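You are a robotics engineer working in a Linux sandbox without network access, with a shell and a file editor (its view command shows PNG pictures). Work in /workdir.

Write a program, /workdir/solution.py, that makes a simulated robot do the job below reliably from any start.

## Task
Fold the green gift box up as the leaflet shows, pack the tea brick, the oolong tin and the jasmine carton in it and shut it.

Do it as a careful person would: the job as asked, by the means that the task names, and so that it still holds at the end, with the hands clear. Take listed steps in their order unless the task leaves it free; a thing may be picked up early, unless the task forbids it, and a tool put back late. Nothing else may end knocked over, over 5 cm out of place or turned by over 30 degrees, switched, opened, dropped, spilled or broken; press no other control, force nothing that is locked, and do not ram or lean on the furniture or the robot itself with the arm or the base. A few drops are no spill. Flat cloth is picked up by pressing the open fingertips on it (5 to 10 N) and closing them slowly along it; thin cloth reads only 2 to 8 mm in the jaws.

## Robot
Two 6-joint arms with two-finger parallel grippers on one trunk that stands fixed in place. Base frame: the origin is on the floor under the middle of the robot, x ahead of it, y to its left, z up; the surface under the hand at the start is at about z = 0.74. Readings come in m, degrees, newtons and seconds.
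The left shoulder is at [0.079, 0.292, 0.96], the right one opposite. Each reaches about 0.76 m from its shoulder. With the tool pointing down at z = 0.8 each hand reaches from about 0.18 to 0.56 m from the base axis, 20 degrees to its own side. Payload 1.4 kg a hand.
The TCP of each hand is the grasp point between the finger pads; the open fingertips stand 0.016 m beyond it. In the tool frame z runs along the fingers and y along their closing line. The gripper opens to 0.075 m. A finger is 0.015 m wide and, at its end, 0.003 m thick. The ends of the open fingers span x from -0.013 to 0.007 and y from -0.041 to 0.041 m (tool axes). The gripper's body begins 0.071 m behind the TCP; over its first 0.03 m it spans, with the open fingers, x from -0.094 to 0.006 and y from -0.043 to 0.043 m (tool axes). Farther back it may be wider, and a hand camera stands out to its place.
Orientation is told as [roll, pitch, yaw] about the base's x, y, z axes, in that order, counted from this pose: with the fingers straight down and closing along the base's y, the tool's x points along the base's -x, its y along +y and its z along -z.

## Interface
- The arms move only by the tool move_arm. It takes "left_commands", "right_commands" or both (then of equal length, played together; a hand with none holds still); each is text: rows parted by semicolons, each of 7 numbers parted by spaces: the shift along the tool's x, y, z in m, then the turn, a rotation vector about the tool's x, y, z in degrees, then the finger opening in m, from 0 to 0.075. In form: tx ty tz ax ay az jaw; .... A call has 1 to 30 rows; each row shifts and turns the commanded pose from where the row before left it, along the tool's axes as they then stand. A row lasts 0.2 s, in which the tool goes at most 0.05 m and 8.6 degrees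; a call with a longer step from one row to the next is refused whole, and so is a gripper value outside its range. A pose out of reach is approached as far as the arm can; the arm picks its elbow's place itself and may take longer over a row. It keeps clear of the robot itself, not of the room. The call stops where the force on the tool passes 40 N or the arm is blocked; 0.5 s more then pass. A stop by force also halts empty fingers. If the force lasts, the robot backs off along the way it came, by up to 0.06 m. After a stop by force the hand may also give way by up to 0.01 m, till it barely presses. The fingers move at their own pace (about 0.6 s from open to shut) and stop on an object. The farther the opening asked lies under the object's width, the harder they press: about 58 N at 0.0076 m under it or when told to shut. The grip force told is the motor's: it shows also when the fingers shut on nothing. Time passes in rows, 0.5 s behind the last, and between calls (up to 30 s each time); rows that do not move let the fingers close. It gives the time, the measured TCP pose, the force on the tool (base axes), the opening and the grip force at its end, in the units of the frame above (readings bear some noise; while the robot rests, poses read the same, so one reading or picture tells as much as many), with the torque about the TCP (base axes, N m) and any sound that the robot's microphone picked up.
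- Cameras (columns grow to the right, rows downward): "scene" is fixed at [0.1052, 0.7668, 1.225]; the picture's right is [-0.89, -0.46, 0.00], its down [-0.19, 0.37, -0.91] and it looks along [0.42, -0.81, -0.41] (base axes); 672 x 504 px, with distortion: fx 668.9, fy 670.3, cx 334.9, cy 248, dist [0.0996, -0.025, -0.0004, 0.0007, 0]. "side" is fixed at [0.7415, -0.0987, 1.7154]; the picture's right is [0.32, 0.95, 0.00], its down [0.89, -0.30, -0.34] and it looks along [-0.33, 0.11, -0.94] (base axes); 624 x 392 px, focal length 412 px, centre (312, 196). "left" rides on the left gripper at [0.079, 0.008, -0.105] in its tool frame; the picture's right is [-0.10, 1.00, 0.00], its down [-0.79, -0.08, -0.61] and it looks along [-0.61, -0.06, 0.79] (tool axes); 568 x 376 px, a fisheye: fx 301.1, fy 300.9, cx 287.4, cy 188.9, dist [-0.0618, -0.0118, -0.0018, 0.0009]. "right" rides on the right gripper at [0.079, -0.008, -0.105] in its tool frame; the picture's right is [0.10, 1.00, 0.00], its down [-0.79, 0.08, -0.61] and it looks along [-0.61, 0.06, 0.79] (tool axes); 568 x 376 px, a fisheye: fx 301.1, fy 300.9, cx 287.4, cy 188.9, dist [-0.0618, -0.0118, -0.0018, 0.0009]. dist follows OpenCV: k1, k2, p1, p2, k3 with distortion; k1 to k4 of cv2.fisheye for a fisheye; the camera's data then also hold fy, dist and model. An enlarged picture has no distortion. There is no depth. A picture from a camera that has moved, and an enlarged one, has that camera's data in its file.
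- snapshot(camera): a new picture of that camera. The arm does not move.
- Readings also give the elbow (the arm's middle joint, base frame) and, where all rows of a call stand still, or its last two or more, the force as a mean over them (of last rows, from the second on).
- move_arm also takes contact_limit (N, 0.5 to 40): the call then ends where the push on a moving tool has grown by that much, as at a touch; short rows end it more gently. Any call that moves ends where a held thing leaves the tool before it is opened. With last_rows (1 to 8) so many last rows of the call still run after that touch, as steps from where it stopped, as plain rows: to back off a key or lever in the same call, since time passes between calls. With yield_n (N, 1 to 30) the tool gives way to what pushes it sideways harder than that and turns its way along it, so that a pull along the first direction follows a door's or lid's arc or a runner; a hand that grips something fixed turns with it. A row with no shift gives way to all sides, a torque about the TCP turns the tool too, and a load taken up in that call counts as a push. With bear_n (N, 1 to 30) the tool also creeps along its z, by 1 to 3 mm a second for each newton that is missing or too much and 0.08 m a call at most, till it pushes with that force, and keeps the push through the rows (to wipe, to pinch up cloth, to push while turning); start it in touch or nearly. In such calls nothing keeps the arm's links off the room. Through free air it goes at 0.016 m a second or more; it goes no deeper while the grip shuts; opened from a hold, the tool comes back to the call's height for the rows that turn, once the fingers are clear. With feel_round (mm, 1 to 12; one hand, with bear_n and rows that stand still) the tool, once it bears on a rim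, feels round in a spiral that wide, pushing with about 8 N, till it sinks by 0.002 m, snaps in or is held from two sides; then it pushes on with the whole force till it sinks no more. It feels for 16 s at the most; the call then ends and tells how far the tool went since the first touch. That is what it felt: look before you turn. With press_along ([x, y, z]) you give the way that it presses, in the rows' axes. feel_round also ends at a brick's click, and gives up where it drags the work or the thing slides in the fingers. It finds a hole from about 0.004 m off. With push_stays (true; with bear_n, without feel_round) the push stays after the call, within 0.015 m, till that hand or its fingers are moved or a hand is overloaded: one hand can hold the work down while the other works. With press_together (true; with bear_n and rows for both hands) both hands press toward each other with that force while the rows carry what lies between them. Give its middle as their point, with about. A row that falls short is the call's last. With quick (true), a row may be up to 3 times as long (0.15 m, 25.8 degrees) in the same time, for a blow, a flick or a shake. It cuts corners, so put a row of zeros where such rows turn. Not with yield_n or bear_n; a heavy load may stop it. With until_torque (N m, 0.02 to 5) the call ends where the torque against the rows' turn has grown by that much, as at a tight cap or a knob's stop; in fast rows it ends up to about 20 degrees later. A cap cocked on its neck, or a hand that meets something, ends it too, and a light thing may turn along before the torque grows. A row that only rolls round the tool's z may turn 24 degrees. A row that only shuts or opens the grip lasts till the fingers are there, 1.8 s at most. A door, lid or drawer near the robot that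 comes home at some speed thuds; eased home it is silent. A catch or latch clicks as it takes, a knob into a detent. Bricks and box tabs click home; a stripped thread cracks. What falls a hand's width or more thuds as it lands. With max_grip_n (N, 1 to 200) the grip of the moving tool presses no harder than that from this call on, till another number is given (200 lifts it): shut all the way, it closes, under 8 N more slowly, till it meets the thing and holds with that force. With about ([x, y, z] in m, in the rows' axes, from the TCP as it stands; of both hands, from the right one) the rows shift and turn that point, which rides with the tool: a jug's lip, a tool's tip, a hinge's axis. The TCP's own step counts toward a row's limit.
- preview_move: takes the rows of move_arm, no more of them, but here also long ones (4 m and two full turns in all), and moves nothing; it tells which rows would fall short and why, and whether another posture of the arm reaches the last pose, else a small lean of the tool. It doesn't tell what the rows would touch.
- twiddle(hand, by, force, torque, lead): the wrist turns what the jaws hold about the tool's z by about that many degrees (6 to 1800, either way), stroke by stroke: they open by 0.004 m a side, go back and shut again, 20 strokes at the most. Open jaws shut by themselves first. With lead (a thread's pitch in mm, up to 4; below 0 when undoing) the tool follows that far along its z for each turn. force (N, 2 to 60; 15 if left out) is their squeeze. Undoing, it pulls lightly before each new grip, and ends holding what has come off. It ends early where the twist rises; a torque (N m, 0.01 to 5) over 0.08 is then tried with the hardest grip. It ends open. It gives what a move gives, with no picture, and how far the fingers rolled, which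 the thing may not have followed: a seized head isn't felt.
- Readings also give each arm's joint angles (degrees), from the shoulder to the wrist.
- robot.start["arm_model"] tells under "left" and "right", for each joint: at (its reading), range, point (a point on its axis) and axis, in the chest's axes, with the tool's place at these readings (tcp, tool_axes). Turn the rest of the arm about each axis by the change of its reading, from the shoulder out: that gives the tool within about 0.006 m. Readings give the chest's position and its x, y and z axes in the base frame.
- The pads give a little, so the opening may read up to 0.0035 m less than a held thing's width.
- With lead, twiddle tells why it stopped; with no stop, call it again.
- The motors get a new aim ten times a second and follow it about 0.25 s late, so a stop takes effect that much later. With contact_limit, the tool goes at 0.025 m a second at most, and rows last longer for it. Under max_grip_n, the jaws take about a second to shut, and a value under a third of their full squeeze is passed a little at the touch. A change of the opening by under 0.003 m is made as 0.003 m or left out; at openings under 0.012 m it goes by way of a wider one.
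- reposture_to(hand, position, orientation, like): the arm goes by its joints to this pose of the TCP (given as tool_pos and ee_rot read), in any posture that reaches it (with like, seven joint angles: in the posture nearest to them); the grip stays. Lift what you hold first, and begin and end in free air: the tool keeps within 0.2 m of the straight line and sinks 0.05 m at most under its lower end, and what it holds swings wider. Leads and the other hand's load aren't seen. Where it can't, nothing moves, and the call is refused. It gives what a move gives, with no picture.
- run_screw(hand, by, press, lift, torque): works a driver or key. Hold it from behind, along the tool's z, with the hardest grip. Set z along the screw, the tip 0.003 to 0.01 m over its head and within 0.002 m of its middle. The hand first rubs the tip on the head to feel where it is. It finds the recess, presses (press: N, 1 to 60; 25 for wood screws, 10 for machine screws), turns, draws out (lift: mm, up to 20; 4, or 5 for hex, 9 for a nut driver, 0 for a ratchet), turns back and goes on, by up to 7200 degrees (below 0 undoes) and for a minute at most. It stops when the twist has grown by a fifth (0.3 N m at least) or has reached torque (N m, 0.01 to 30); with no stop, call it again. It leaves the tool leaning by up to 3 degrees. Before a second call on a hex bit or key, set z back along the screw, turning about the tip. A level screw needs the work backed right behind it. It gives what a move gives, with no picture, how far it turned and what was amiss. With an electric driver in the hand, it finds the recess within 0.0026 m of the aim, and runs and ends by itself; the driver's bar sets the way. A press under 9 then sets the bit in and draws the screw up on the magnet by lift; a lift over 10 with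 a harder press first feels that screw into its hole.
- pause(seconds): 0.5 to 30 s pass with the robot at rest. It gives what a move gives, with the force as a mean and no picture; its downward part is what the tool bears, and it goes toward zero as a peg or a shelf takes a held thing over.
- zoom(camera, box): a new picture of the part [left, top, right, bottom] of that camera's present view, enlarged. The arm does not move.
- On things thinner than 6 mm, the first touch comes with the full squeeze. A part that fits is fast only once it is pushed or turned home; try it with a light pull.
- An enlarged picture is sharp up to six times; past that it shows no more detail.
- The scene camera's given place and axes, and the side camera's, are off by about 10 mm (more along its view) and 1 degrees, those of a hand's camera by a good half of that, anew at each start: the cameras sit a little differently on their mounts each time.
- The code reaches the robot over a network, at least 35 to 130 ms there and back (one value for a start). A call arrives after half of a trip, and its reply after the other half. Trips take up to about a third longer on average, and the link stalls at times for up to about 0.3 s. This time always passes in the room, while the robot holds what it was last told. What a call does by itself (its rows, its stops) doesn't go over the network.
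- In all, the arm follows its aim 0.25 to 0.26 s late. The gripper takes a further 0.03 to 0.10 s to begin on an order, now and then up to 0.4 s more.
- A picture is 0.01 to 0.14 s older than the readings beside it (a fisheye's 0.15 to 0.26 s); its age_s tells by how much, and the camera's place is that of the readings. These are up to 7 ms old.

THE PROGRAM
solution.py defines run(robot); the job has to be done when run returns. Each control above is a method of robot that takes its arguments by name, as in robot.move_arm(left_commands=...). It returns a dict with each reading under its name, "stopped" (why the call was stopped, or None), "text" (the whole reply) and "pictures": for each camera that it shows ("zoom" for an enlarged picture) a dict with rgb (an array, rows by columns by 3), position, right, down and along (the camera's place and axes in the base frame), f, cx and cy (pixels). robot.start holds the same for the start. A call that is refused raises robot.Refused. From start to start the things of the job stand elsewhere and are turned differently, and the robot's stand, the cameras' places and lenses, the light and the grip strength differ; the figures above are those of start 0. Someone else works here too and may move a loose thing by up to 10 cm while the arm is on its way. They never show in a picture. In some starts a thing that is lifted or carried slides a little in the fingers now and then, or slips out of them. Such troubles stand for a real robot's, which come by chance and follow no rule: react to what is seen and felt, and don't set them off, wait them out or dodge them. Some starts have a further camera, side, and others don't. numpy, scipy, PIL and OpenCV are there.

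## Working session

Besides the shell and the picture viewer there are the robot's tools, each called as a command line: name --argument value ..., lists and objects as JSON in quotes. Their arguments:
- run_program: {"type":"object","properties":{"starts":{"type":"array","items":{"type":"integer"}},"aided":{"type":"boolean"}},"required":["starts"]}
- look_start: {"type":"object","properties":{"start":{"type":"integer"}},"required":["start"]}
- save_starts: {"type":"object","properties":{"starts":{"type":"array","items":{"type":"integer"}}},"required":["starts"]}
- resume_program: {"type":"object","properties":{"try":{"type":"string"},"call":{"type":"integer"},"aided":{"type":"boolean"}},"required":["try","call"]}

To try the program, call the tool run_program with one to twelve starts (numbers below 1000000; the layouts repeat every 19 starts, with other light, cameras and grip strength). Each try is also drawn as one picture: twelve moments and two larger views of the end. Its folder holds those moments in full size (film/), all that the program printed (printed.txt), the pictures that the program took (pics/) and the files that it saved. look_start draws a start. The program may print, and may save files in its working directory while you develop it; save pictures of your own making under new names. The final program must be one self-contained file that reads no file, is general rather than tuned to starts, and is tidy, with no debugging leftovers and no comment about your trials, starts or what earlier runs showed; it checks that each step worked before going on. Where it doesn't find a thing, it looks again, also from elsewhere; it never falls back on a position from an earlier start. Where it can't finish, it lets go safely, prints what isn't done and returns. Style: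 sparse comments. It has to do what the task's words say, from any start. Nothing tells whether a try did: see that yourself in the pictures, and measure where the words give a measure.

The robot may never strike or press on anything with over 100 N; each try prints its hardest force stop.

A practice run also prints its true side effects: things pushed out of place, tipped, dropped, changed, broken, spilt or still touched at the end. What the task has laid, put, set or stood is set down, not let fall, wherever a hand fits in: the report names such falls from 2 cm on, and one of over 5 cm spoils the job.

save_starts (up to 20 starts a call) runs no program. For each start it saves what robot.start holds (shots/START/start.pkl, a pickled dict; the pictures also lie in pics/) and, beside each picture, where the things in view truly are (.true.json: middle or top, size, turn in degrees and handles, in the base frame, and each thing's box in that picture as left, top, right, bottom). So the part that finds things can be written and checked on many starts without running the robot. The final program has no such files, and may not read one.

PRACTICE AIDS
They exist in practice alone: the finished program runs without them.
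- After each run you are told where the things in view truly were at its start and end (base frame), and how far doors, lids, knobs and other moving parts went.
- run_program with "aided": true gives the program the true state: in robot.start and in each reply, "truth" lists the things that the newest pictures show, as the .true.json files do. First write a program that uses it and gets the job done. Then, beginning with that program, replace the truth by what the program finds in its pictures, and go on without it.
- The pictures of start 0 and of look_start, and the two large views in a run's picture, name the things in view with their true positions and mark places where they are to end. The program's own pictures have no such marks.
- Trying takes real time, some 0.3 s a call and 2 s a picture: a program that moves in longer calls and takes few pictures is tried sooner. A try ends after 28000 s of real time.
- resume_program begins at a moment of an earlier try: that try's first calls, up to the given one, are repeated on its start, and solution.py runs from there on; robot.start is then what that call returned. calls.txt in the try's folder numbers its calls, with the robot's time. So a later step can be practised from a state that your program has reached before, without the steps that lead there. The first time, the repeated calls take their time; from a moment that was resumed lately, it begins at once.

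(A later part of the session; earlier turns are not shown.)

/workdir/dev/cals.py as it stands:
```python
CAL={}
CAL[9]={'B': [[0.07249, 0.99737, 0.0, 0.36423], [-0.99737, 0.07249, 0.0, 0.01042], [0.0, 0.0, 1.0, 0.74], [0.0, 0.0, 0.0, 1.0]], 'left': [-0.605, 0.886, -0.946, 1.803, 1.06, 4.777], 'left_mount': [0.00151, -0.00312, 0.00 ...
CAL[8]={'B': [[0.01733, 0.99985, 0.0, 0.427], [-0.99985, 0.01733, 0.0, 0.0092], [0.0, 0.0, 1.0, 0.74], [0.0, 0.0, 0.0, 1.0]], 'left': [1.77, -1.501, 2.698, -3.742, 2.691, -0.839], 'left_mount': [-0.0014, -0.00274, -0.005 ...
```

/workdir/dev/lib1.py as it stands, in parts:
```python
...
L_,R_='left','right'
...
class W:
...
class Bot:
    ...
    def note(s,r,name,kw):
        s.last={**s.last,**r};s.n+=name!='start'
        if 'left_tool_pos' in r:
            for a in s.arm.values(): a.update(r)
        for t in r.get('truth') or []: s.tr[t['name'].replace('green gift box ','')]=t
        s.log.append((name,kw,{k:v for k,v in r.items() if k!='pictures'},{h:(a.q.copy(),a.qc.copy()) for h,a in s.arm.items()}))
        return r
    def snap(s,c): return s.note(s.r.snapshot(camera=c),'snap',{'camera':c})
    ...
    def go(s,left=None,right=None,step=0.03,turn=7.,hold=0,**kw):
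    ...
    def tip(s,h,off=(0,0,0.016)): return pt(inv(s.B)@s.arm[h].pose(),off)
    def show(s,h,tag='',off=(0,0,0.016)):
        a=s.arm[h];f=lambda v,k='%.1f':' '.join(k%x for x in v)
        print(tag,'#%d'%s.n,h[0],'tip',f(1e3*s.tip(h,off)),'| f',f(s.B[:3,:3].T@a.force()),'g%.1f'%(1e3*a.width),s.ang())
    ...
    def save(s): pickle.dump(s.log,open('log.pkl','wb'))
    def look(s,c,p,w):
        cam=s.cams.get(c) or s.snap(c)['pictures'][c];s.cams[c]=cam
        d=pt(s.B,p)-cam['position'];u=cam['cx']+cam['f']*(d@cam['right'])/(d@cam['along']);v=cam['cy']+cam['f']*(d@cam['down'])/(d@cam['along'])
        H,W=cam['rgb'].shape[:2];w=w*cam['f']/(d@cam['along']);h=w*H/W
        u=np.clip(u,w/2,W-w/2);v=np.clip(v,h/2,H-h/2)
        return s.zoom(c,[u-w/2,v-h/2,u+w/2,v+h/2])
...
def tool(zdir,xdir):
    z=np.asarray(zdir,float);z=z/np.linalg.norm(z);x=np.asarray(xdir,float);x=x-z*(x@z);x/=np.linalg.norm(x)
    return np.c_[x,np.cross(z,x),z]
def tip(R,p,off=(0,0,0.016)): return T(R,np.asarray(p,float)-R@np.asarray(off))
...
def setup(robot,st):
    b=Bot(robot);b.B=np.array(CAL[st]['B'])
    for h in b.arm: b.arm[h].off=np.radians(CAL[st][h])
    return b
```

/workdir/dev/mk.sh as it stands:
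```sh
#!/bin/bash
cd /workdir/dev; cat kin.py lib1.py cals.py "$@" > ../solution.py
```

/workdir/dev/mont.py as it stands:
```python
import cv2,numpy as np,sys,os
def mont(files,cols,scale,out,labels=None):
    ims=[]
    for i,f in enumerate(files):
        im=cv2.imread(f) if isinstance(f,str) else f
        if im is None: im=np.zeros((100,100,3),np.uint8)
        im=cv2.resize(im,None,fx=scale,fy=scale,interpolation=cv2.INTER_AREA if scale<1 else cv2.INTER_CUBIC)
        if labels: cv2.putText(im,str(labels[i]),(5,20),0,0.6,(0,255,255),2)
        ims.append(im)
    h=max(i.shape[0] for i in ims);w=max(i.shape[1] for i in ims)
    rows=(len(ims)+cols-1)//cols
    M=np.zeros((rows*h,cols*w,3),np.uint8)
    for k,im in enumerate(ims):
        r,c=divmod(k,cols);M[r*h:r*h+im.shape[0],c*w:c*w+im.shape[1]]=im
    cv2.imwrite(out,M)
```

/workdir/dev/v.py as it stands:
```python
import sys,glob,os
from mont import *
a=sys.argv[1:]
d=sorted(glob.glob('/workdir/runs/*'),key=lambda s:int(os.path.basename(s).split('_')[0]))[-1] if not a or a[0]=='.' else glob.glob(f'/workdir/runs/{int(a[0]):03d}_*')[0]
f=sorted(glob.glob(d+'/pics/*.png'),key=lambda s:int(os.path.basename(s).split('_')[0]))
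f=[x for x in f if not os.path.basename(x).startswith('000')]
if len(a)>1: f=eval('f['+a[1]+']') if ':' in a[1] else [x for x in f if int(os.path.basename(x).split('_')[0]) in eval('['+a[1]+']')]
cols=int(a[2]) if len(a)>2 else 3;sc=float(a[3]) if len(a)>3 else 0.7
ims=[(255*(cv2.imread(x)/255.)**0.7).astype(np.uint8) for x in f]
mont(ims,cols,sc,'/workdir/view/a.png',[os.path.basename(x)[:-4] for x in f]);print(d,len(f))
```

View /workdir/view/leaf.png

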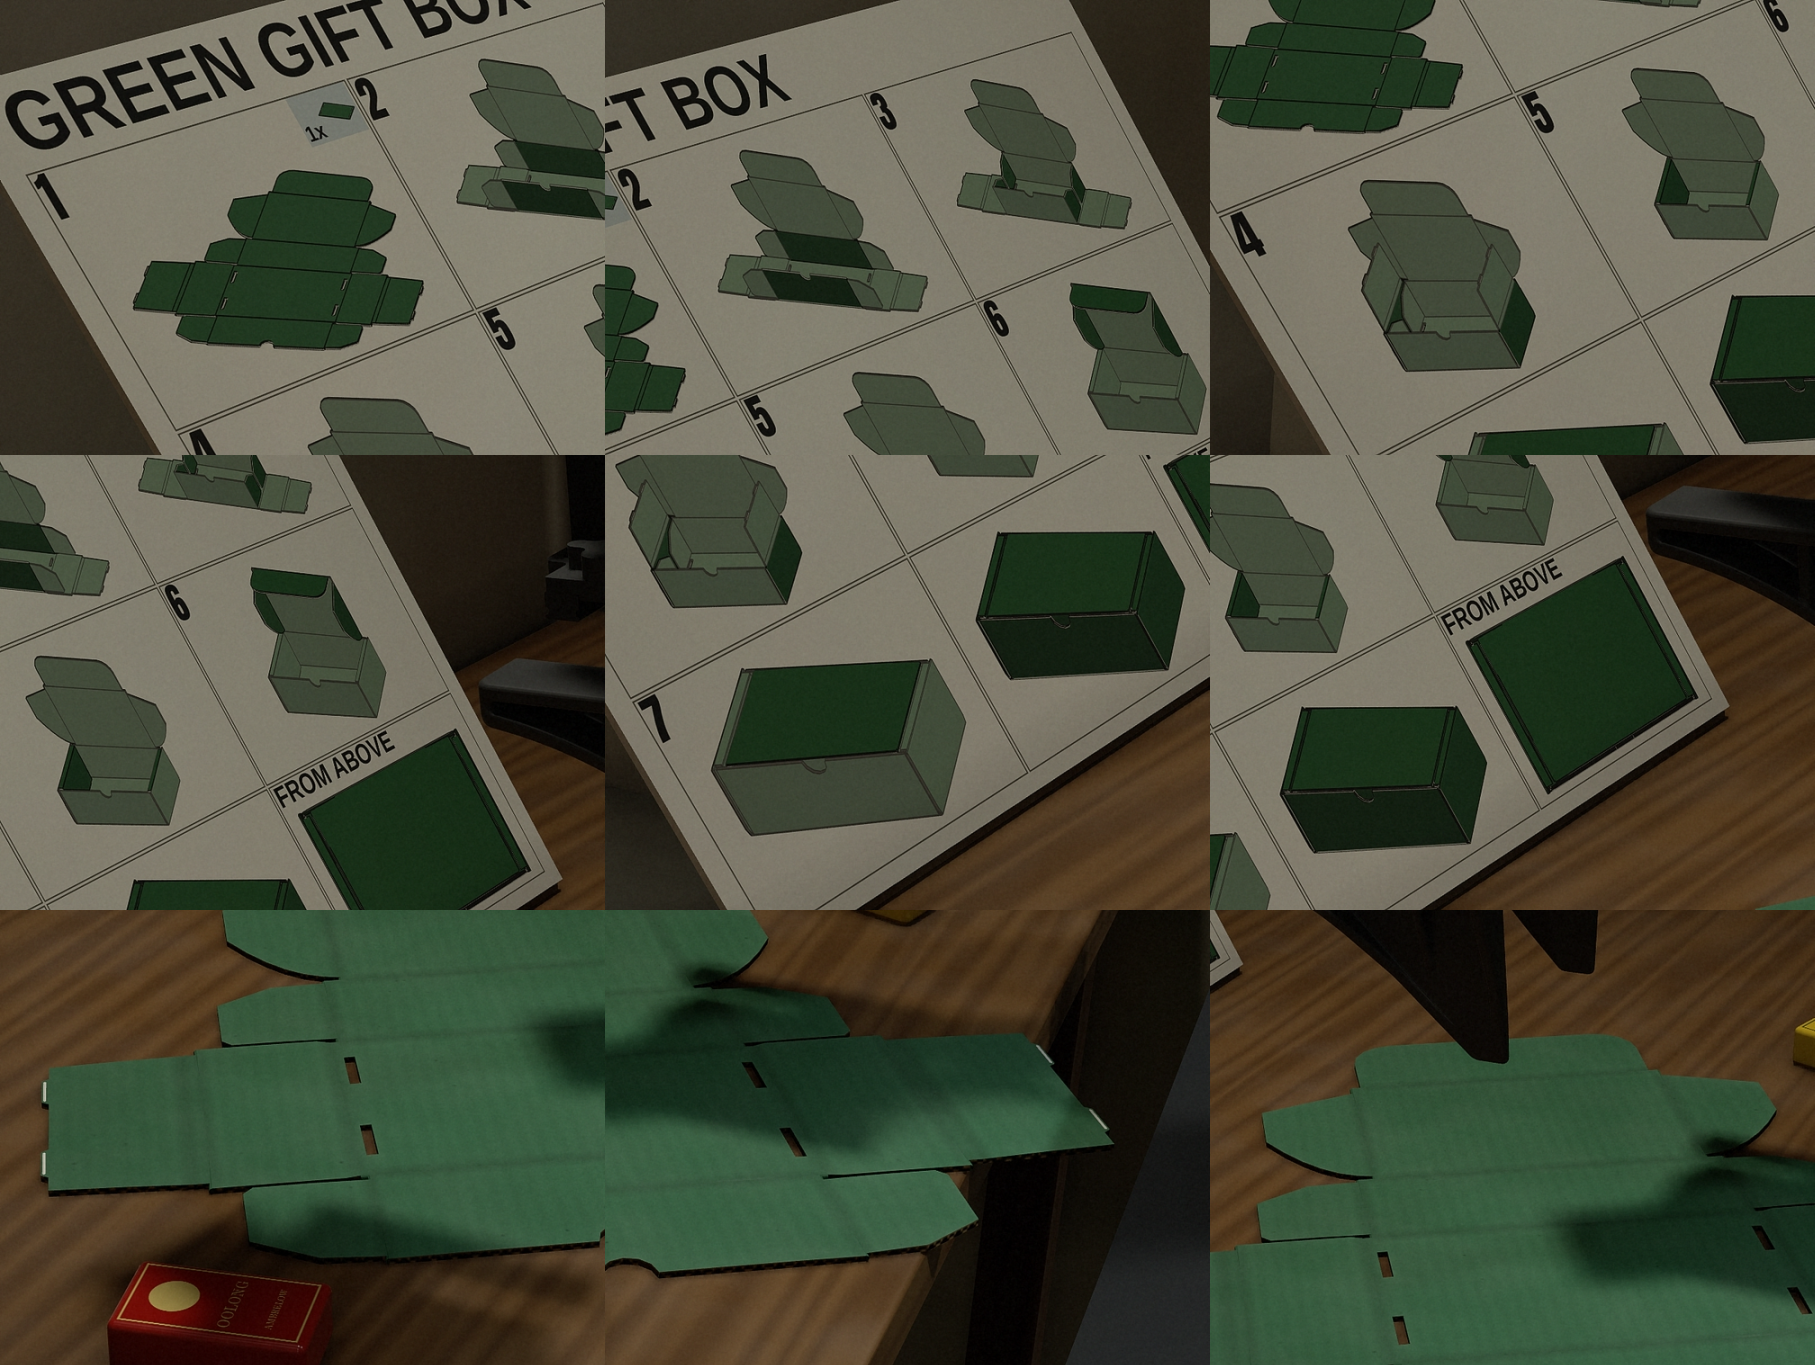

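View /workdir/view/sides.png

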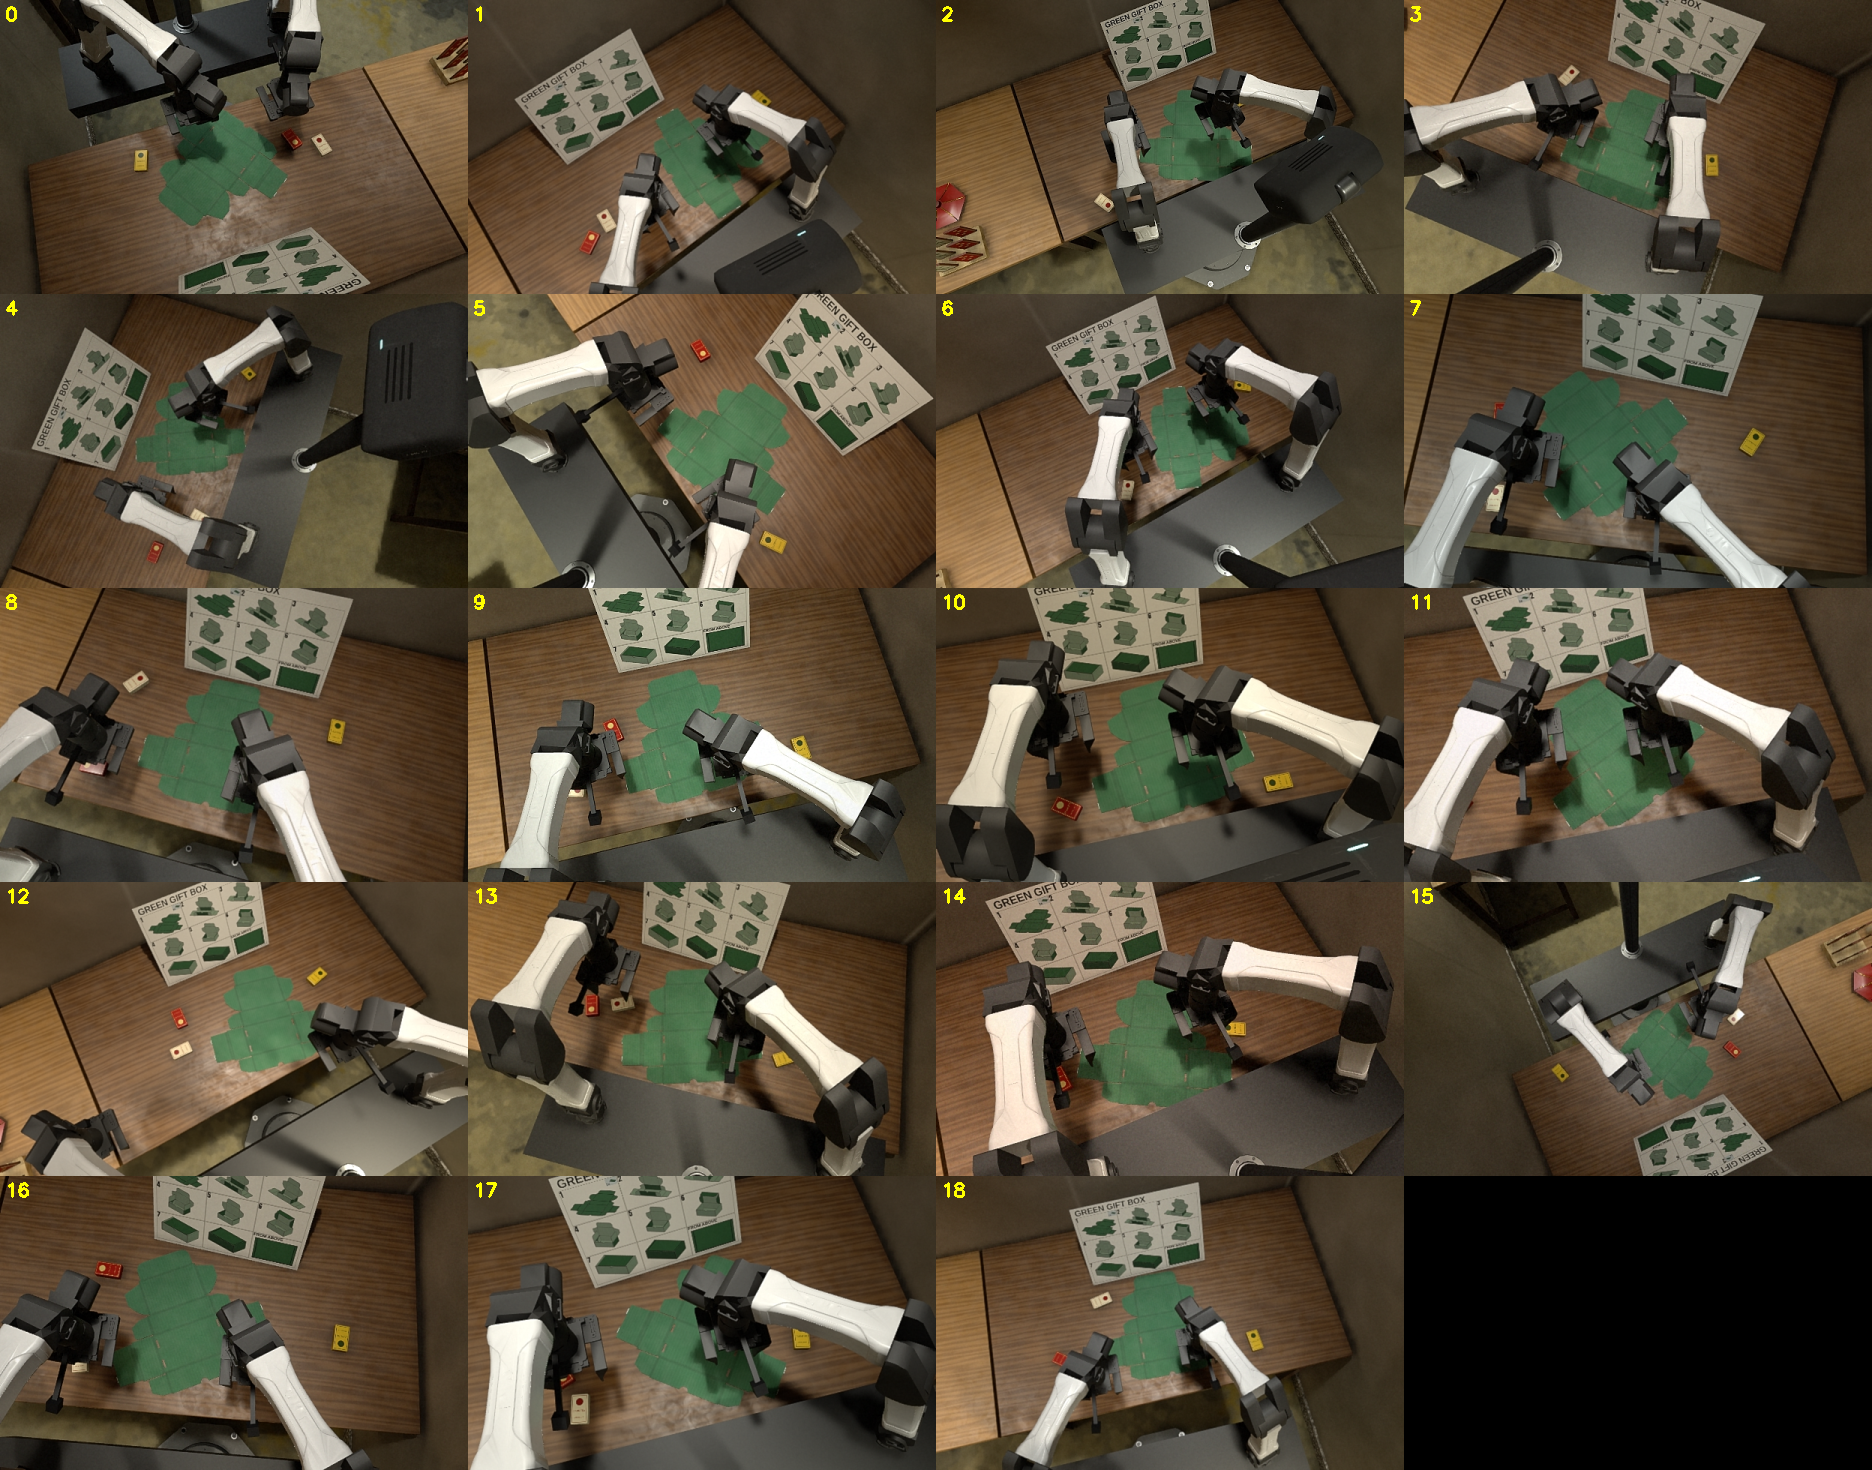

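```bash
cd /workdir; cat > dev/e9.py <<'E'
def run(robot):
    b=setup(robot,8)
    RL=tool([0.8,0,-1],[0,-1,0]);hp=[-0.02,-0.01,0.003]
    def RR(tilt): t=np.radians(tilt);return tool([-np.sin(t),0,-np.cos(t)],[0,-1,0])
    R=RR(35);sg=np.sign(R[0,1]);o=(0,sg*0.0375,0.016)
    b.go(left=W(tip(RL,[-0.03,0.0,0.1]),jaw=0.0),right=W(tip(R,[0.16,-0.08,0.06],o),jaw=0.075))
    b.go(left=[tip(RL,[-0.02,-0.01,0.015]),tip(RL,hp),W(tip(RL,hp),[0,0,-22])],step=0.01);b.show(L_)
    b.snap('scene')
    y=-0.08
    b.go(right=[tip(R,[0.152,y,0.02],o),W(tip(R,[0.15,y,0.0],o),[0,0,-3],at=o)],step=0.008);b.show(R_,'',o)
    for x in (0.14,0.13,0.12,0.11,0.10):
        b.go(right=W(tip(R,[x,y,0.0],o),[-1,0,-3],at=o),step=0.005);b.show(R_,x,o)
    b.look('scene',[0.1,-0.08,0.02],0.25)
    def at(a,tilt=20,r=0.03):
        t=np.radians(a);return tip(RR(tilt),[0.09+r*np.cos(t)+0.0015*np.sin(t),y,0.0015+r*np.sin(t)-0.0015*np.cos(t)],o)
    for a in (30,10,45,60,30,10,45,75,90,70,45,20,60,90,105,120,100,70,40,90,120,135,150,120,90,60):
        b.go(right=at(a,20 if a<95 else 0),step=0.006);b.show(R_,a,o)
    b.look('scene',[0.1,-0.08,0.02],0.25)
    for i in range(2): b.note(robot.pause(seconds=20),'pause',{});b.show(R_)
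    b.save()
E
dev/mk.sh e9.py
```

```text
(no output)
```

run_program --starts '[8]' --aided true

```text
start 8: the program ran to its end; ended at 88 s after 39 calls; force stops 0; side effects: gift box is still touched; picture: runs/013_start8/film.png
truly, at the start (base frame, m): green gift box middle [0.427, 0.009, 0.741], turned -89.0 degrees; tea brick middle [0.618, 0.309, 0.75], turned -127.0 degrees; green gift box inside top [0.431, 0.009, 0.743], turned -89.0 degrees; oolong tin middle [0.34, 0.336, 0.751], turned 2.0 degrees; jasmine carton middle [0.609, -0.303, 0.751], turned -91.0 degrees; green gift box left inner wall middle [0.424, 0.196, 0.741], turned to 0.0 degrees (shut 90.0, open 0.0); green gift box left front ear middle [0.343, 0.121, 0.741], turned to -0.0 degrees (shut 90.0, open 0.0); green gift box left wall top middle [0.424, 0.164, 0.741], turned to 0.0 degrees (shut 90.0, open 0.0); green gift box left outer wall middle [0.425, 0.132, 0.741], turned to -0.0 degrees (shut 90.0, open 0.0); green gift box right front ear middle [0.347, -0.106, 0.741], turned to -0.0 degrees (shut 90.0, open 0.0); green gift box right outer wall middle [0.429, -0.113, 0.741], turned to -0.0 degrees (shut 90.0, open 0.0); green gift box right wall top middle [0.43, -0.146, 0.741], turned to 0.0 degrees (shut 90.0, open 0.0); green gift box front wall middle [0.344, 0.008, 0.741], turned to 0.0 degrees (shut 90.0, open 0.0); green gift box right inner wall middle [0.43, -0.177, 0.741], turned to 0.0 degrees (shut 90.0, open 0.0); green gift box left back ear middle [0.507, 0.124, 0.741], turned to 0.0 degrees (shut 90.0, open 0.0); green gift box right back ear middle [0.511, -0.103, 0.741], turned to 0.0 degrees (shut 90.0, open 0.0)
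truly, at the end (base frame, m): green gift box middle [0.427, 0.009, 0.741], turned -89.0 degrees; tea brick middle [0.618, 0.309, 0.75], turned -127.0 degrees; green gift box inside top [0.431, 0.009, 0.743], turned -89.0 degrees; oolong tin middle [0.34, 0.336, 0.751], turned 2.0 degrees; jasmine carton middle [0.609, -0.303, 0.751], turned -91.0 degrees; green gift box right front ear middle [0.347, -0.106, 0.742], turned to 0.0 degrees (shut 90.0, open 0.0); green gift box front wall middle [0.344, 0.008, 0.742], turned to 0.0 degrees (shut 90.0, open 0.0); green gift box left outer wall middle [0.425, 0.132, 0.742], turned to 0.0 degrees (shut 90.0, open 0.0); green gift box back wall middle [0.51, 0.011, 0.741], turned to 0.0 degrees (shut 90.0, open 0.0); green gift box right outer wall middle [0.429, -0.113, 0.741], turned to 0.0 degrees (shut 90.0, open 0.0); green gift box left front ear middle [0.343, 0.122, 0.742], turned to 0.0 degrees (shut 90.0, open 0.0); green gift box left back ear middle [0.507, 0.124, 0.742], turned to 0.0 degrees (shut 90.0, open 0.0); green gift box left wall top middle [0.424, 0.164, 0.742], turned to -0.0 degrees (shut 90.0, open 0.0); green gift box right wall top middle [0.43, -0.146, 0.742], turned to -0.0 degrees (shut 90.0, open 0.0); green gift box right inner wall middle [0.43, -0.177, 0.742], turned to -0.0 degrees (shut 90.0, open 0.0); green gift box left inner wall middle [0.424, 0.196, 0.742], turned to -0.0 degrees (shut 90.0, open 0.0)
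truly, parts that move: green gift box left inner wall turns from 90 (shut) to 0 (open) degrees: 0 at the start, 0 to 0 on the way, -0 at the end; green gift box left front ear turns from 90 (shut) to 0 (open) degrees: -0 at the start, -0 to -0 on the way, 0 at the end; green gift box left wall top turns from 90 (shut) to 0 (open) degrees: 0 at the start, 0 to 0 on the way, -0 at the end; green gift box left outer wall turns from 90 (shut) to 0 (open) degrees: -0 at the start, -0 to -0 on the way, 0 at the end; green gift box right front ear turns from 90 (shut) to 0 (open) degrees: -0 at the start, -0 to -0 on the way, 0 at the end; green gift box right outer wall turns from 90 (shut) to 0 (open) degrees: -0 at the start, -0 to -0 on the way, 0 at the end; green gift box right wall top turns from 90 (shut) to 0 (open) degrees: 0 at the start, 0 to 0 on the way, -0 at the end; green gift box front wall turns from 90 (shut) to 0 (open) degrees: 0 at the start, 0 to 0 on the way, 0 at the end
 #2 l tip -25.1 -9.7 -1.1 | f 0.6 -1.3 -20.6 g0.0 
 #4 r tip 153.8 -81.1 0.1 | f -1.9 0.1 -3.6 g75.0 
0.14 #5 r tip 150.2 -80.8 0.0 | f -5.2 -0.0 -5.2 g75.0 
0.13 #6 r tip 137.5 -82.7 0.8 | f -4.9 0.2 -4.6 g75.0 
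0.12 #7 r tip 135.5 -82.0 0.1 | f -6.9 -0.1 -6.5 g75.0 
0.11 #8 r tip 134.8 -81.0 -0.1 | f -9.9 -0.3 -8.8 g75.0 
0.1 #9 r tip 134.3 -81.1 -0.2 | f -13.0 -0.3 -10.6 g75.0 
30 #11 r tip 127.2 -81.8 13.0 | f -2.4 -0.1 0.1 g75.0 
10 #12 r tip 121.1 -76.9 8.1 | f -1.4 -0.3 -1.8 g75.0 
45 #13 r tip 115.0 -80.4 18.3 | f -0.1 0.0 1.5 g75.0 
60 #14 r tip 108.7 -80.5 23.3 | f 0.1 0.1 1.4 g75.0 
30 #15 r tip 116.5 -78.9 18.0 | f -0.9 -0.1 -1.4 g75.0 
10 #16 r tip 120.7 -78.9 7.9 | f -1.1 -0.1 -1.6 g75.0 
45 #17 r tip 114.4 -79.8 18.5 | f 0.0 0.1 1.3 g75.0 
75 #18 r tip 101.4 -80.7 26.7 | f 0.3 0.2 1.3 g75.0 
90 #19 r tip 93.2 -81.5 29.5 | f 0.3 0.1 0.7 g75.0 
70 #20 r tip 101.8 -80.7 27.4 | f 0.1 0.3 0.7 g75.0 
45 #21 r tip 112.6 -80.0 22.0 | f -0.5 0.2 -0.4 g75.0 
20 #22 r tip 119.5 -79.2 12.4 | f -0.9 -0.1 -1.2 g75.0 
60 #23 r tip 108.3 -81.4 22.3 | f 0.5 0.2 2.1 g75.0 
90 #24 r tip 92.4 -80.4 29.8 | f 0.3 0.0 0.7 g75.0 
105 #25 r tip 83.6 -80.9 32.5 | f 0.1 -0.1 -0.5 g75.0 
120 #26 r tip 76.1 -79.3 29.4 | f 0.2 -0.2 -0.4 g75.0 
100 #27 r tip 84.5 -82.2 28.4 | f 0.4 0.4 1.3 g75.0 
70 #28 r tip 102.2 -80.6 27.6 | f -0.0 0.3 0.5 g75.0 
40 #29 r tip 114.2 -80.6 20.1 | f -0.5 0.1 -0.3 g75.0 
90 #30 r tip 92.7 -80.5 29.9 | f 0.2 0.1 0.6 g75.0 
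120 #31 r tip 76.5 -79.9 29.0 | f 0.1 -0.1 -0.3 g75.0 
135 #32 r tip 69.1 -79.8 25.0 | f 0.3 -0.1 -0.5 g75.0 
150 #33 r tip 65.2 -81.4 19.4 | f 0.2 0.1 -0.6 g75.0 
120 #34 r tip 73.5 -80.9 25.6 | f 0.5 0.3 1.1 g75.0 
90 #35 r tip 91.7 -81.8 30.4 | f -0.2 0.3 0.6 g75.0 
60 #36 r tip 107.1 -81.0 24.8 | f -0.1 0.2 1.0 g75.0 
 #38 r tip 71.8 -80.9 37.3 | f -0.1 0.2 0.9 g75.0 
 #39 r tip 71.8 -80.8 37.6 | f -0.1 0.1 0.8 g75.0
```

```bash
cd /workdir; cat dev/e5.py; cat runs/009_start8/printed.txt; cat dev/e7.py; cat runs/011_start8/printed.txt | head -70
```

```text
def run(robot):
    b=setup(robot,8)
    RL=tool([0.6,0,-1],[-1,0,0]);hp=[-0.02,0.0,0.003]
    b.go(left=W(tip(RL,[-0.02,0,0.1]),jaw=0.075),right=W(tip(tool(-Z,X),[0.2,-0.1,0.1]),jaw=0.075))
    b.go(left=[tip(RL,[-0.02,0,0.015]),tip(RL,hp),W(tip(RL,hp),[0,0,-22])],step=0.01);b.show(L_)
    b.snap('scene')
    # right inner wall's end, lower finger as a spatula
    for tilt,f in ((10,5),(35,5),(55,5)):
        t=np.radians(tilt);R=tool([-np.sin(t),0,-np.cos(t)],[0,-1,0]);sg=np.sign(R[0,1]);o=(0,sg*0.039,0.016)
        b.go(right=[tip(R,[0.225,0,0.03],o),tip(R,[0.225,0,0.005],o)])
        b.go(right=W(tip(R,[0.222,0,0.0],o),[0,0,-2],at=o),step=0.005);b.show(R_,tilt,o)
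        b.go(right=W(tip(R,[0.214,0,0.0],o),[-2,0,-1],at=o),step=0.005);b.show(R_,'',o)
        b.go(right=W(tip(R,[0.214,0,0.0],o),[-f,0,-1],at=o),step=0.005);b.show(R_,'',o)
        b.look('side',[0.2,0,0.0],0.2)
        for fz in (0,1,2,3,5):
            b.go(right=W(tip(R,[0.214,0,0.0],o),[-f,0,fz],at=o),step=0.005);b.show(R_,fz,o)
        b.look('side',[0.2,0,0.0],0.2)
        b.go(right=[tip(R,[0.235,0,0.03],o)]);b.show(R_,'out',o)
    b.save()
 #2 l tip -28.1 -2.3 -0.1 | f 1.0 -1.4 -21.6 g74.8 
10 #5 r tip 224.0 0.9 -0.8 | f -0.7 -0.2 -1.6 g75.0 
 #6 r tip 210.4 -0.2 -0.5 | f -1.3 0.0 -0.8 g75.0 
 #7 r tip 209.3 0.1 -0.1 | f -4.3 0.1 -0.9 g75.0 
0 #9 r tip 209.4 0.0 -0.0 | f -4.1 0.1 0.0 g75.0 
1 #10 r tip 209.3 0.1 0.4 | f -4.0 0.2 0.8 g75.0 
2 #11 r tip 209.2 0.3 2.0 | f -4.0 0.3 0.9 g75.0 ROW=1
3 #12 r tip 209.0 0.1 3.3 | f -3.9 0.4 1.3 g75.0 ROW=2
5 #13 r tip 209.1 0.2 7.9 | f -4.0 0.4 1.4 g75.0 RIW=1 ROW=3 RWT=1
out #15 r tip 233.8 -0.6 27.4 | f 0.5 0.2 1.0 g75.0 RIW=1 RWT=1
35 #17 r tip 223.7 -0.6 0.0 | f -0.8 0.1 -2.0 g75.0 RIW=1 RWT=1
 #18 r tip 208.7 -1.7 0.8 | f -1.2 0.4 -0.7 g75.0 RIW=1 RWT=1
 #19 r tip 201.3 -1.9 2.4 | f -2.4 0.0 -0.1 g75.0 RIW=2 ROW=4 RWT=2
0 #21 r tip 199.1 -1.5 3.5 | f -1.7 -0.1 0.4 g75.0 RIW=2 ROW=5 RWT=3
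1 #22 r tip 198.2 -2.0 4.5 | f -1.6 0.1 0.9 g75.0 RIW=3 ROW=5 RWT=3
2 #23 r tip 198.0 -2.4 4.9 | f -1.5 0.2 1.7 g75.0 RIW=3 ROW=6 RWT=3
3 #24 r tip 196.8 -1.6 7.6 | f -1.3 -0.1 1.9 g75.0 RIW=4 ROW=6 RWT=4
5 #25 r tip 195.1 -2.1 13.2 | f -1.8 0.3 1.6 g75.0 RIW=5 ROW=8 RWT=5
out #27 r tip 233.0 -1.0 26.6 | f 1.2 0.1 1.4 g75.0 RIW=1 RWT=1
55 #29 r tip 224.3 1.5 1.4 | f -1.3 0.0 -2.2 g75.0 RIW=1 RWT=1
 #30 r tip 212.0 1.0 2.0 | f -2.0 0.0 -1.1 g75.0 RIW=1 RWT=1
 #31 r tip 206.8 -1.0 2.1 | f -3.4 0.2 -0.2 g75.0 RIW=1 RWT=1
0 #33 r tip 206.6 -1.9 2.6 | f -3.2 0.1 0.7 g75.0 RIW=1 RWT=1
1 #34 r tip 201.2 -1.9 8.9 | f -2.5 0.4 -0.0 g75.0 
2 #35 r tip 193.5 -4.1 13.3 | f 0.3 -0.3 0.8 g75.0 
3 #36 r tip 191.2 -3.8 17.6 | f 0.3 0.2 0.6 g75.0 
5 #37 r tip 187.9 -3.1 24.2 | f 0.5 0.1 0.8 g75.0 
out #39 r tip 233.9 -2.9 26.9 | f 1.1 0.0 0.8 g75.0 
def run(robot):
    b=setup(robot,8)
    RL=tool([0.6,-0.2,-1],[-1,0,0]);hp=[0.01,0.045,0.003];x=0.04
    def RR(tilt): t=np.radians(tilt);return tool([0,np.sin(t),-np.cos(t)],[1,0,0])
    R=RR(28);sg=-np.sign(R[1,1]);o=(0,sg*0.0375,0.016)
    b.go(left=W(tip(RL,[0.01,0.045,0.1]),jaw=0.0),right=W(tip(R,[x,-0.12,0.06],o),jaw=0.075))
    b.go(left=[tip(RL,[0.01,0.045,0.015]),tip(RL,hp),W(tip(RL,hp),[0,0,-25])],step=0.01);b.show(L_)
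    b.snap('scene')
    for tilt in (8,20,35,45):
        R=RR(tilt)
        b.go(right=[tip(R,[x,-0.122,0.02],o),W(tip(R,[x,-0.12,0.0],o),[0,0,-4],at=o)],step=0.008);b.show(R_,'tilt %d'%tilt,o)
        for f in (4,8):
            b.go(right=W(tip(R,[x,-0.1115,0.0],o),[0,f,-4],at=o),step=0.005);b.show(R_,f,o)
        b.look('scene',[x,-0.11,0.01],0.1)
        for fz in (0,2,3,4):
            b.go(right=W(tip(R,[x,-0.1115,0.0],o),[0,8,fz],at=o),step=0.005);b.show(R_,fz,o)
            if b.tip(R_,o)[2]>0.01: break
        b.go(right=tip(R,[x,-0.125,0.02],o),step=0.01);b.show(R_,'out',o)
    b.save()
TEXT #2 ['left hand out of reach, approached as far as the arm can: row 21 (row 21: the arm would meet the other arm; short by 0.009 m and 1.0 degrees)']
 #2 l tip 5.4 46.3 2.7 | f 0.0 0.0 0.0 g0.0 
TEXT #4 ['right hand out of reach, approached as far as the arm can: row 1 (row 1: the arm would meet the other arm; short by 0.008 m and 3.0 degrees)']
tilt 8 #4 r tip 38.5 -119.6 61.9 | f 0.0 0.0 0.0 g75.0 
TEXT #5 ['right hand out of reach, approached as far as the arm can: row 1 (row 1: the arm would meet the other arm; short by 0.005 m and 1.0 degrees)']
4 #5 r tip 38.5 -119.7 61.9 | f 0.0 0.0 0.0 g75.0 
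TEXT #6 ['right hand out of reach, approached as far as the arm can: row 1 (row 1: the arm would meet the other arm; short by 0.005 m and 1.0 degrees)']
8 #6 r tip 38.5 -119.7 61.8 | f 0.0 0.0 0.0 g75.0 
TEXT #8 ['right hand out of reach, approached as far as the arm can: row 1 (row 1: the arm would meet the other arm; short by 0.004 m and 1.0 degrees)']
0 #8 r tip 38.5 -119.7 61.8 | f 0.0 0.0 0.0 g75.0 
TEXT #9 ['right hand out of reach, approached as far as the arm can: row 1 (row 1: the arm would meet the other arm; short by 0.009 m and 3.0 degrees)']
out #9 r tip 38.6 -119.7 61.8 | f 0.0 0.0 0.0 g75.0 
tilt 20 #10 r tip 42.6 -126.3 0.2 | f -0.0 1.8 -5.1 g75.0 
4 #11 r tip 37.7 -107.1 0.6 | f 0.4 3.7 -3.0 g75.0 
8 #12 r tip 37.3 -105.9 0.7 | f 0.3 7.6 -3.1 g75.0 
0 #14 r tip 37.1 -105.4 1.2 | f 0.1 7.0 0.4 g75.0 
2 #15 r tip 37.6 -105.1 1.2 | f 0.0 6.7 2.3 g75.0 
3 #16 r tip 38.3 -104.6 2.2 | f -0.1 6.6 2.8 g75.0 FW=1
4 #17 r tip 39.0 -103.5 2.9 | f -0.3 6.4 3.3 g75.0 BOX 0 2 2 y1 t0 FW=1
out #18 r tip 40.8 -123.2 16.1 | f -0.5 -1.4 2.1 g75.0 BOX 0 2 1 y1 t0 FW=1
tilt 35 #19 r tip 43.6 -125.9 1.0 | f 0.1 3.0 -5.9 g74.8 BOX 0 2 1 y1 t0 FW=1
4 #20 r tip 38.8 -105.3 1.3 | f 0.4 2.1 -2.0 g75.0 BOX 0 2 1 y1 t0 FW=1
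8 #21 r tip 38.4 -104.5 1.5 | f 0.2 6.4 -1.9 g75.0 BOX 1 2 1 y1 t0 FW=1
0 #23 r tip 38.2 -103.9 2.1 | f 0.2 5.8 1.5 g75.0 BOX 1 2 2 y1 t0 FW=1
2 #24 r tip 38.3 -103.8 3.1 | f 0.1 6.0 2.5 g75.0 BOX 1 2 2 y1 t0 FW=1
3 #25 r tip 38.4 -103.2 4.3 | f -0.0 6.1 2.8 g75.0 BOX 1 2 2 y1 t0 FW=2
4 #26 r tip 38.7 -102.8 5.1 | f -0.2 6.2 3.2 g75.0 BOX 1 2 2 y1 t0 FW=3
out #27 r tip 41.9 -124.7 16.5 | f -0.3 -1.8 1.7 g75.0 BOX 1 2 1 y1 t0 FW=1
tilt 45 #28 r tip 43.3 -125.1 1.6 | f -0.1 4.0 -6.1 g74.8 BOX 1 2 1 y1 t0 FW=1
4 #29 r tip 39.5 -106.4 2.6 | f 0.4 2.0 -2.5 g75.0 BOX 1 2 1 y1 t0 FW=1
8 #30 r tip 39.7 -103.7 3.0 | f 0.3 5.0 -1.5 g75.0 BOX 1 2 1 y1 t0 FW=1
0 #32 r tip 39.3 -103.1 4.0 | f 0.3 4.6 1.3 g75.0 BOX 1 2 1 y1 t0 FW=1
2 #33 r tip 36.3 -88.5 17.1 | f -0.1 1.9 1.2 g75.0 BOX 1 2 1 y1 t0 
out #34 r tip 41.7 -124.5 16.7 | f -0.2 -2.2 1.3 g75.0 BOX 1 2 1 y1 t0 
```

```bash
cd /workdir/dev; python3 v.py . 0:9 3 0.9
```

```text
/workdir/runs/013_start8 3
```

View /workdir/view/a.png

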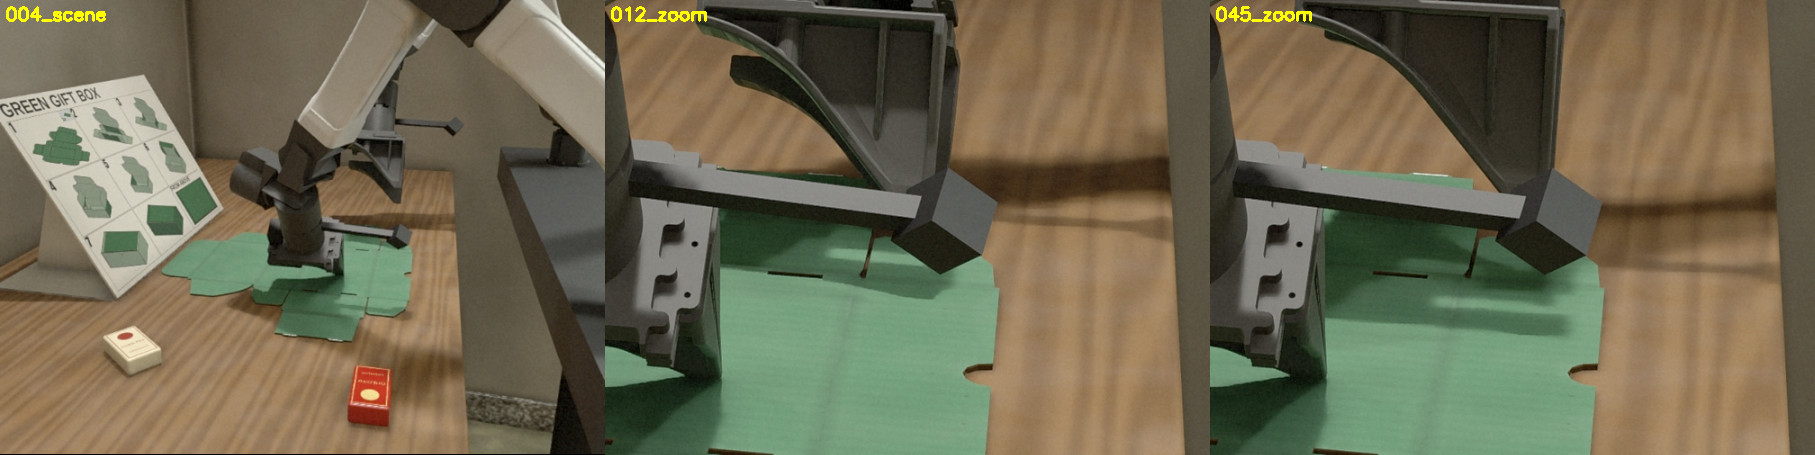

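```bash
cd /workdir; head -16 runs/012_start8/printed.txt; echo; head -20 runs/010_start8/printed.txt; grep -i "parts that" -r runs/009_start8/*.txt | head -2; tail -5 runs/009_start8/calls.txt | cut -c1-400
```

```text
 #2 l tip -37.0 28.1 -2.7 | f 0.6 -1.7 -26.3 g0.0 
 #4 r tip 36.7 -105.8 0.8 | f 0.4 7.4 -3.0 g75.0 
0 #5 r tip 24.6 -63.5 23.3 | f -0.1 0.8 0.5 g75.0 BOX 1 2 1 y1 t0 
4 #6 r tip 23.2 -60.6 26.3 | f 0.1 -0.1 1.2 g75.0 BOX 1 2 1 y1 t0 
8 #7 r tip 22.8 -59.6 29.6 | f 0.3 -0.7 1.4 g75.0 BOX 1 2 1 y1 t0 
12 #8 r tip 22.9 -59.1 32.0 | f 0.3 -1.1 1.6 g75.0 BOX 1 2 1 y1 t0 
16 #9 r tip 27.5 -62.9 33.6 | f -0.1 -1.0 1.2 g75.0 BOX 1 2 1 y1 t0 
22 #10 r tip 30.6 -67.7 34.6 | f -0.4 -1.2 1.4 g75.0 BOX 1 2 1 y1 t0 
30 #11 r tip 30.5 -70.6 39.6 | f -0.1 -0.7 0.9 g75.0 BOX 1 2 1 y1 t0 
40 #12 r tip 33.6 -74.4 44.0 | f -0.2 -0.8 1.1 g75.0 BOX 1 2 1 y1 t0 
50 #13 r tip 34.6 -73.3 50.2 | f -0.2 -0.8 1.1 g75.0 BOX 1 2 1 y1 t0 
45 #15 r tip 38.3 -85.3 35.2 | f 0.2 0.3 -1.2 g75.0 BOX 1 2 1 y1 t0 
30 #16 r tip 39.7 -92.1 25.6 | f 0.1 0.4 -1.1 g75.0 BOX 1 2 1 y1 t0 
15 #17 r tip 39.3 -95.7 14.0 | f 0.1 0.2 -0.7 g75.0 BOX 1 2 1 y1 t0 
30 #18 r tip 41.0 -95.1 18.5 | f -0.1 -0.9 1.9 g75.0 BOX 1 2 1 y1 t0 
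60 #19 r tip 41.7 -79.3 34.7 | f -0.3 -1.0 1.9 g75.0 BOX 1 2 1 y1 t0 

 #2 l tip -64.1 4.5 1.8 | f 1.0 -0.9 -18.0 g0.0 
 #5 r tip 61.1 -122.4 0.5 | f 0.2 1.2 -2.5 g75.0 
2 #6 r tip 58.8 -108.2 1.5 | f 0.3 1.6 -1.2 g75.0 
4 #7 r tip 59.2 -107.6 1.3 | f 0.1 3.5 -1.0 g75.0 
5 #8 r tip 58.8 -106.9 1.1 | f 0.2 4.1 -0.5 g75.0 
0 #11 r tip 58.9 -106.2 1.3 | f -0.0 3.9 0.7 g75.0 
1 #12 r tip 58.1 -105.3 1.9 | f 0.1 3.6 1.5 g75.0 BOX 0 1 1 y1 t0 
2 #13 r tip 52.8 -89.0 11.0 | f -0.2 1.3 0.9 g75.0 BOX 0 2 1 y1 t0 
3 #14 r tip 49.7 -82.3 16.6 | f -0.0 0.4 0.6 g75.0 BOX 0 2 1 y1 t0 
30 #16 r tip 61.1 -90.6 18.0 | f -0.3 -0.4 0.7 g75.0 BOX 0 2 1 y1 t0 
45 #17 r tip 60.3 -83.3 28.5 | f -0.0 -0.5 0.1 g75.0 BOX 0 2 1 y1 t0 
60 #18 r tip 60.3 -75.3 37.1 | f 0.1 -0.0 -0.7 g75.0 BOX 0 2 1 y1 t0 
75 #19 r tip 59.4 -67.0 41.8 | f 0.3 0.2 -0.9 g75.0 BOX 0 2 1 y1 t0 
90 #20 r tip 58.4 -56.6 48.1 | f 0.4 0.8 -2.8 g75.0 BOX 0 2 1 y1 t0 
75 #21 r tip 56.8 -59.5 41.2 | f 0.4 -0.9 0.2 g75.0 BOX 0 2 1 y1 t0 
60 #22 r tip 59.7 -74.2 33.9 | f 0.0 -0.5 1.0 g75.0 BOX 0 2 1 y1 t0 
45 #23 r tip 60.6 -83.5 27.4 | f -0.1 -0.2 0.7 g75.0 BOX 0 2 1 y1 t0 
30 #24 r tip 60.8 -90.3 17.7 | f -0.2 -0.5 1.1 g75.0 BOX 0 2 1 y1 t0 
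60 #25 r tip 59.4 -75.5 36.3 | f 0.2 -0.2 -0.4 g75.0 BOX 0 2 1 y1 t0 
90 #26 r tip 58.6 -56.0 47.4 | f 0.4 0.5 -2.4 g75.0 BOX 0 2 1 y1 t0 
35 38.3 s move_arm
36 39.0 s move_arm
37 40.0 s move_arm
38 40.0 s zoom
39 41.0 s move_arm
```

```bash
cd /workdir; cat > dev/e10.py <<'E'
def run(robot):
    b=setup(robot,8)
    RL=tool([0.8,0,-1],[0,-1,0]);hp=[-0.05,-0.01,0.003]
    def RR(tilt): t=np.radians(tilt);return tool([-np.sin(t),0,-np.cos(t)],[0,-1,0])
    R=RR(10);sg=np.sign(R[0,1]);o=(0,sg*0.0375,0.016)
    b.go(left=W(tip(RL,[-0.05,0.0,0.1]),jaw=0.0),right=W(tip(R,[0.225,0,0.06],o),jaw=0.075))
    b.go(left=[tip(RL,[-0.05,-0.01,0.015]),tip(RL,hp),W(tip(RL,hp),[0,0,-22])],step=0.01);b.show(L_)
    b.snap('scene')
    y=0
    b.go(right=[tip(R,[0.225,y,0.02],o),W(tip(R,[0.222,y,0.0],o),[0,0,-3],at=o),W(tip(R,[0.212,y,0.0],o),[-6,0,-2],at=o)],step=0.008);b.show(R_,'',o)
    for z in (0.003,0.006,0.01,0.015,0.02):
        b.go(right=W(tip(R,[0.212-z*0.1,y,z],o),[-6,0,1],at=o),step=0.003);b.show(R_,z,o)
    b.go(right=tip(R,[0.225,y,0.02],o));b.show(R_,'out',o)
    R=RR(35)
    b.go(right=[tip(R,[0.225,y,0.01],o),W(tip(R,[0.222,y,0.0],o),[0,0,-2],at=o)],step=0.008);b.show(R_,'',o)
    for x in (0.205,0.19,0.17,0.15):
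        b.go(right=W(tip(R,[x,y,0.0],o),[-1,0,-2],at=o),step=0.005);b.show(R_,x,o)
    b.look('scene',[0.15,0,0.03],0.3)
    def at(a,tilt=20,r=0.045):
        t=np.radians(a);return tip(RR(tilt),[0.093+r*np.cos(t)+0.0015*np.sin(t),y,0.0015+r*np.sin(t)-0.0015*np.cos(t)],o)
    b.go(right=W(tip(R,[0.14,y,0.0],o),[-1,0,-2],at=o),step=0.005);b.show(R_,x,o)
    for a in (15,30,45,20,45,60,75,90):
        b.go(right=at(a,35),step=0.006);b.show(R_,a,o)
    b.look('scene',[0.15,0,0.03],0.3)
    for a in (75,60,45,30,60,90,105,120):
        b.go(right=at(a,35),step=0.006);b.show(R_,a,o)
    b.look('scene',[0.15,0,0.03],0.3)
    for a in (100,80,60,40):
        b.go(right=at(a,35),step=0.006);b.show(R_,a,o)
    for i in range(2): b.note(robot.pause(seconds=20),'pause',{});b.show(R_,'',o)
    b.save()
E
dev/mk.sh e10.py
```

```text
(no output)
```

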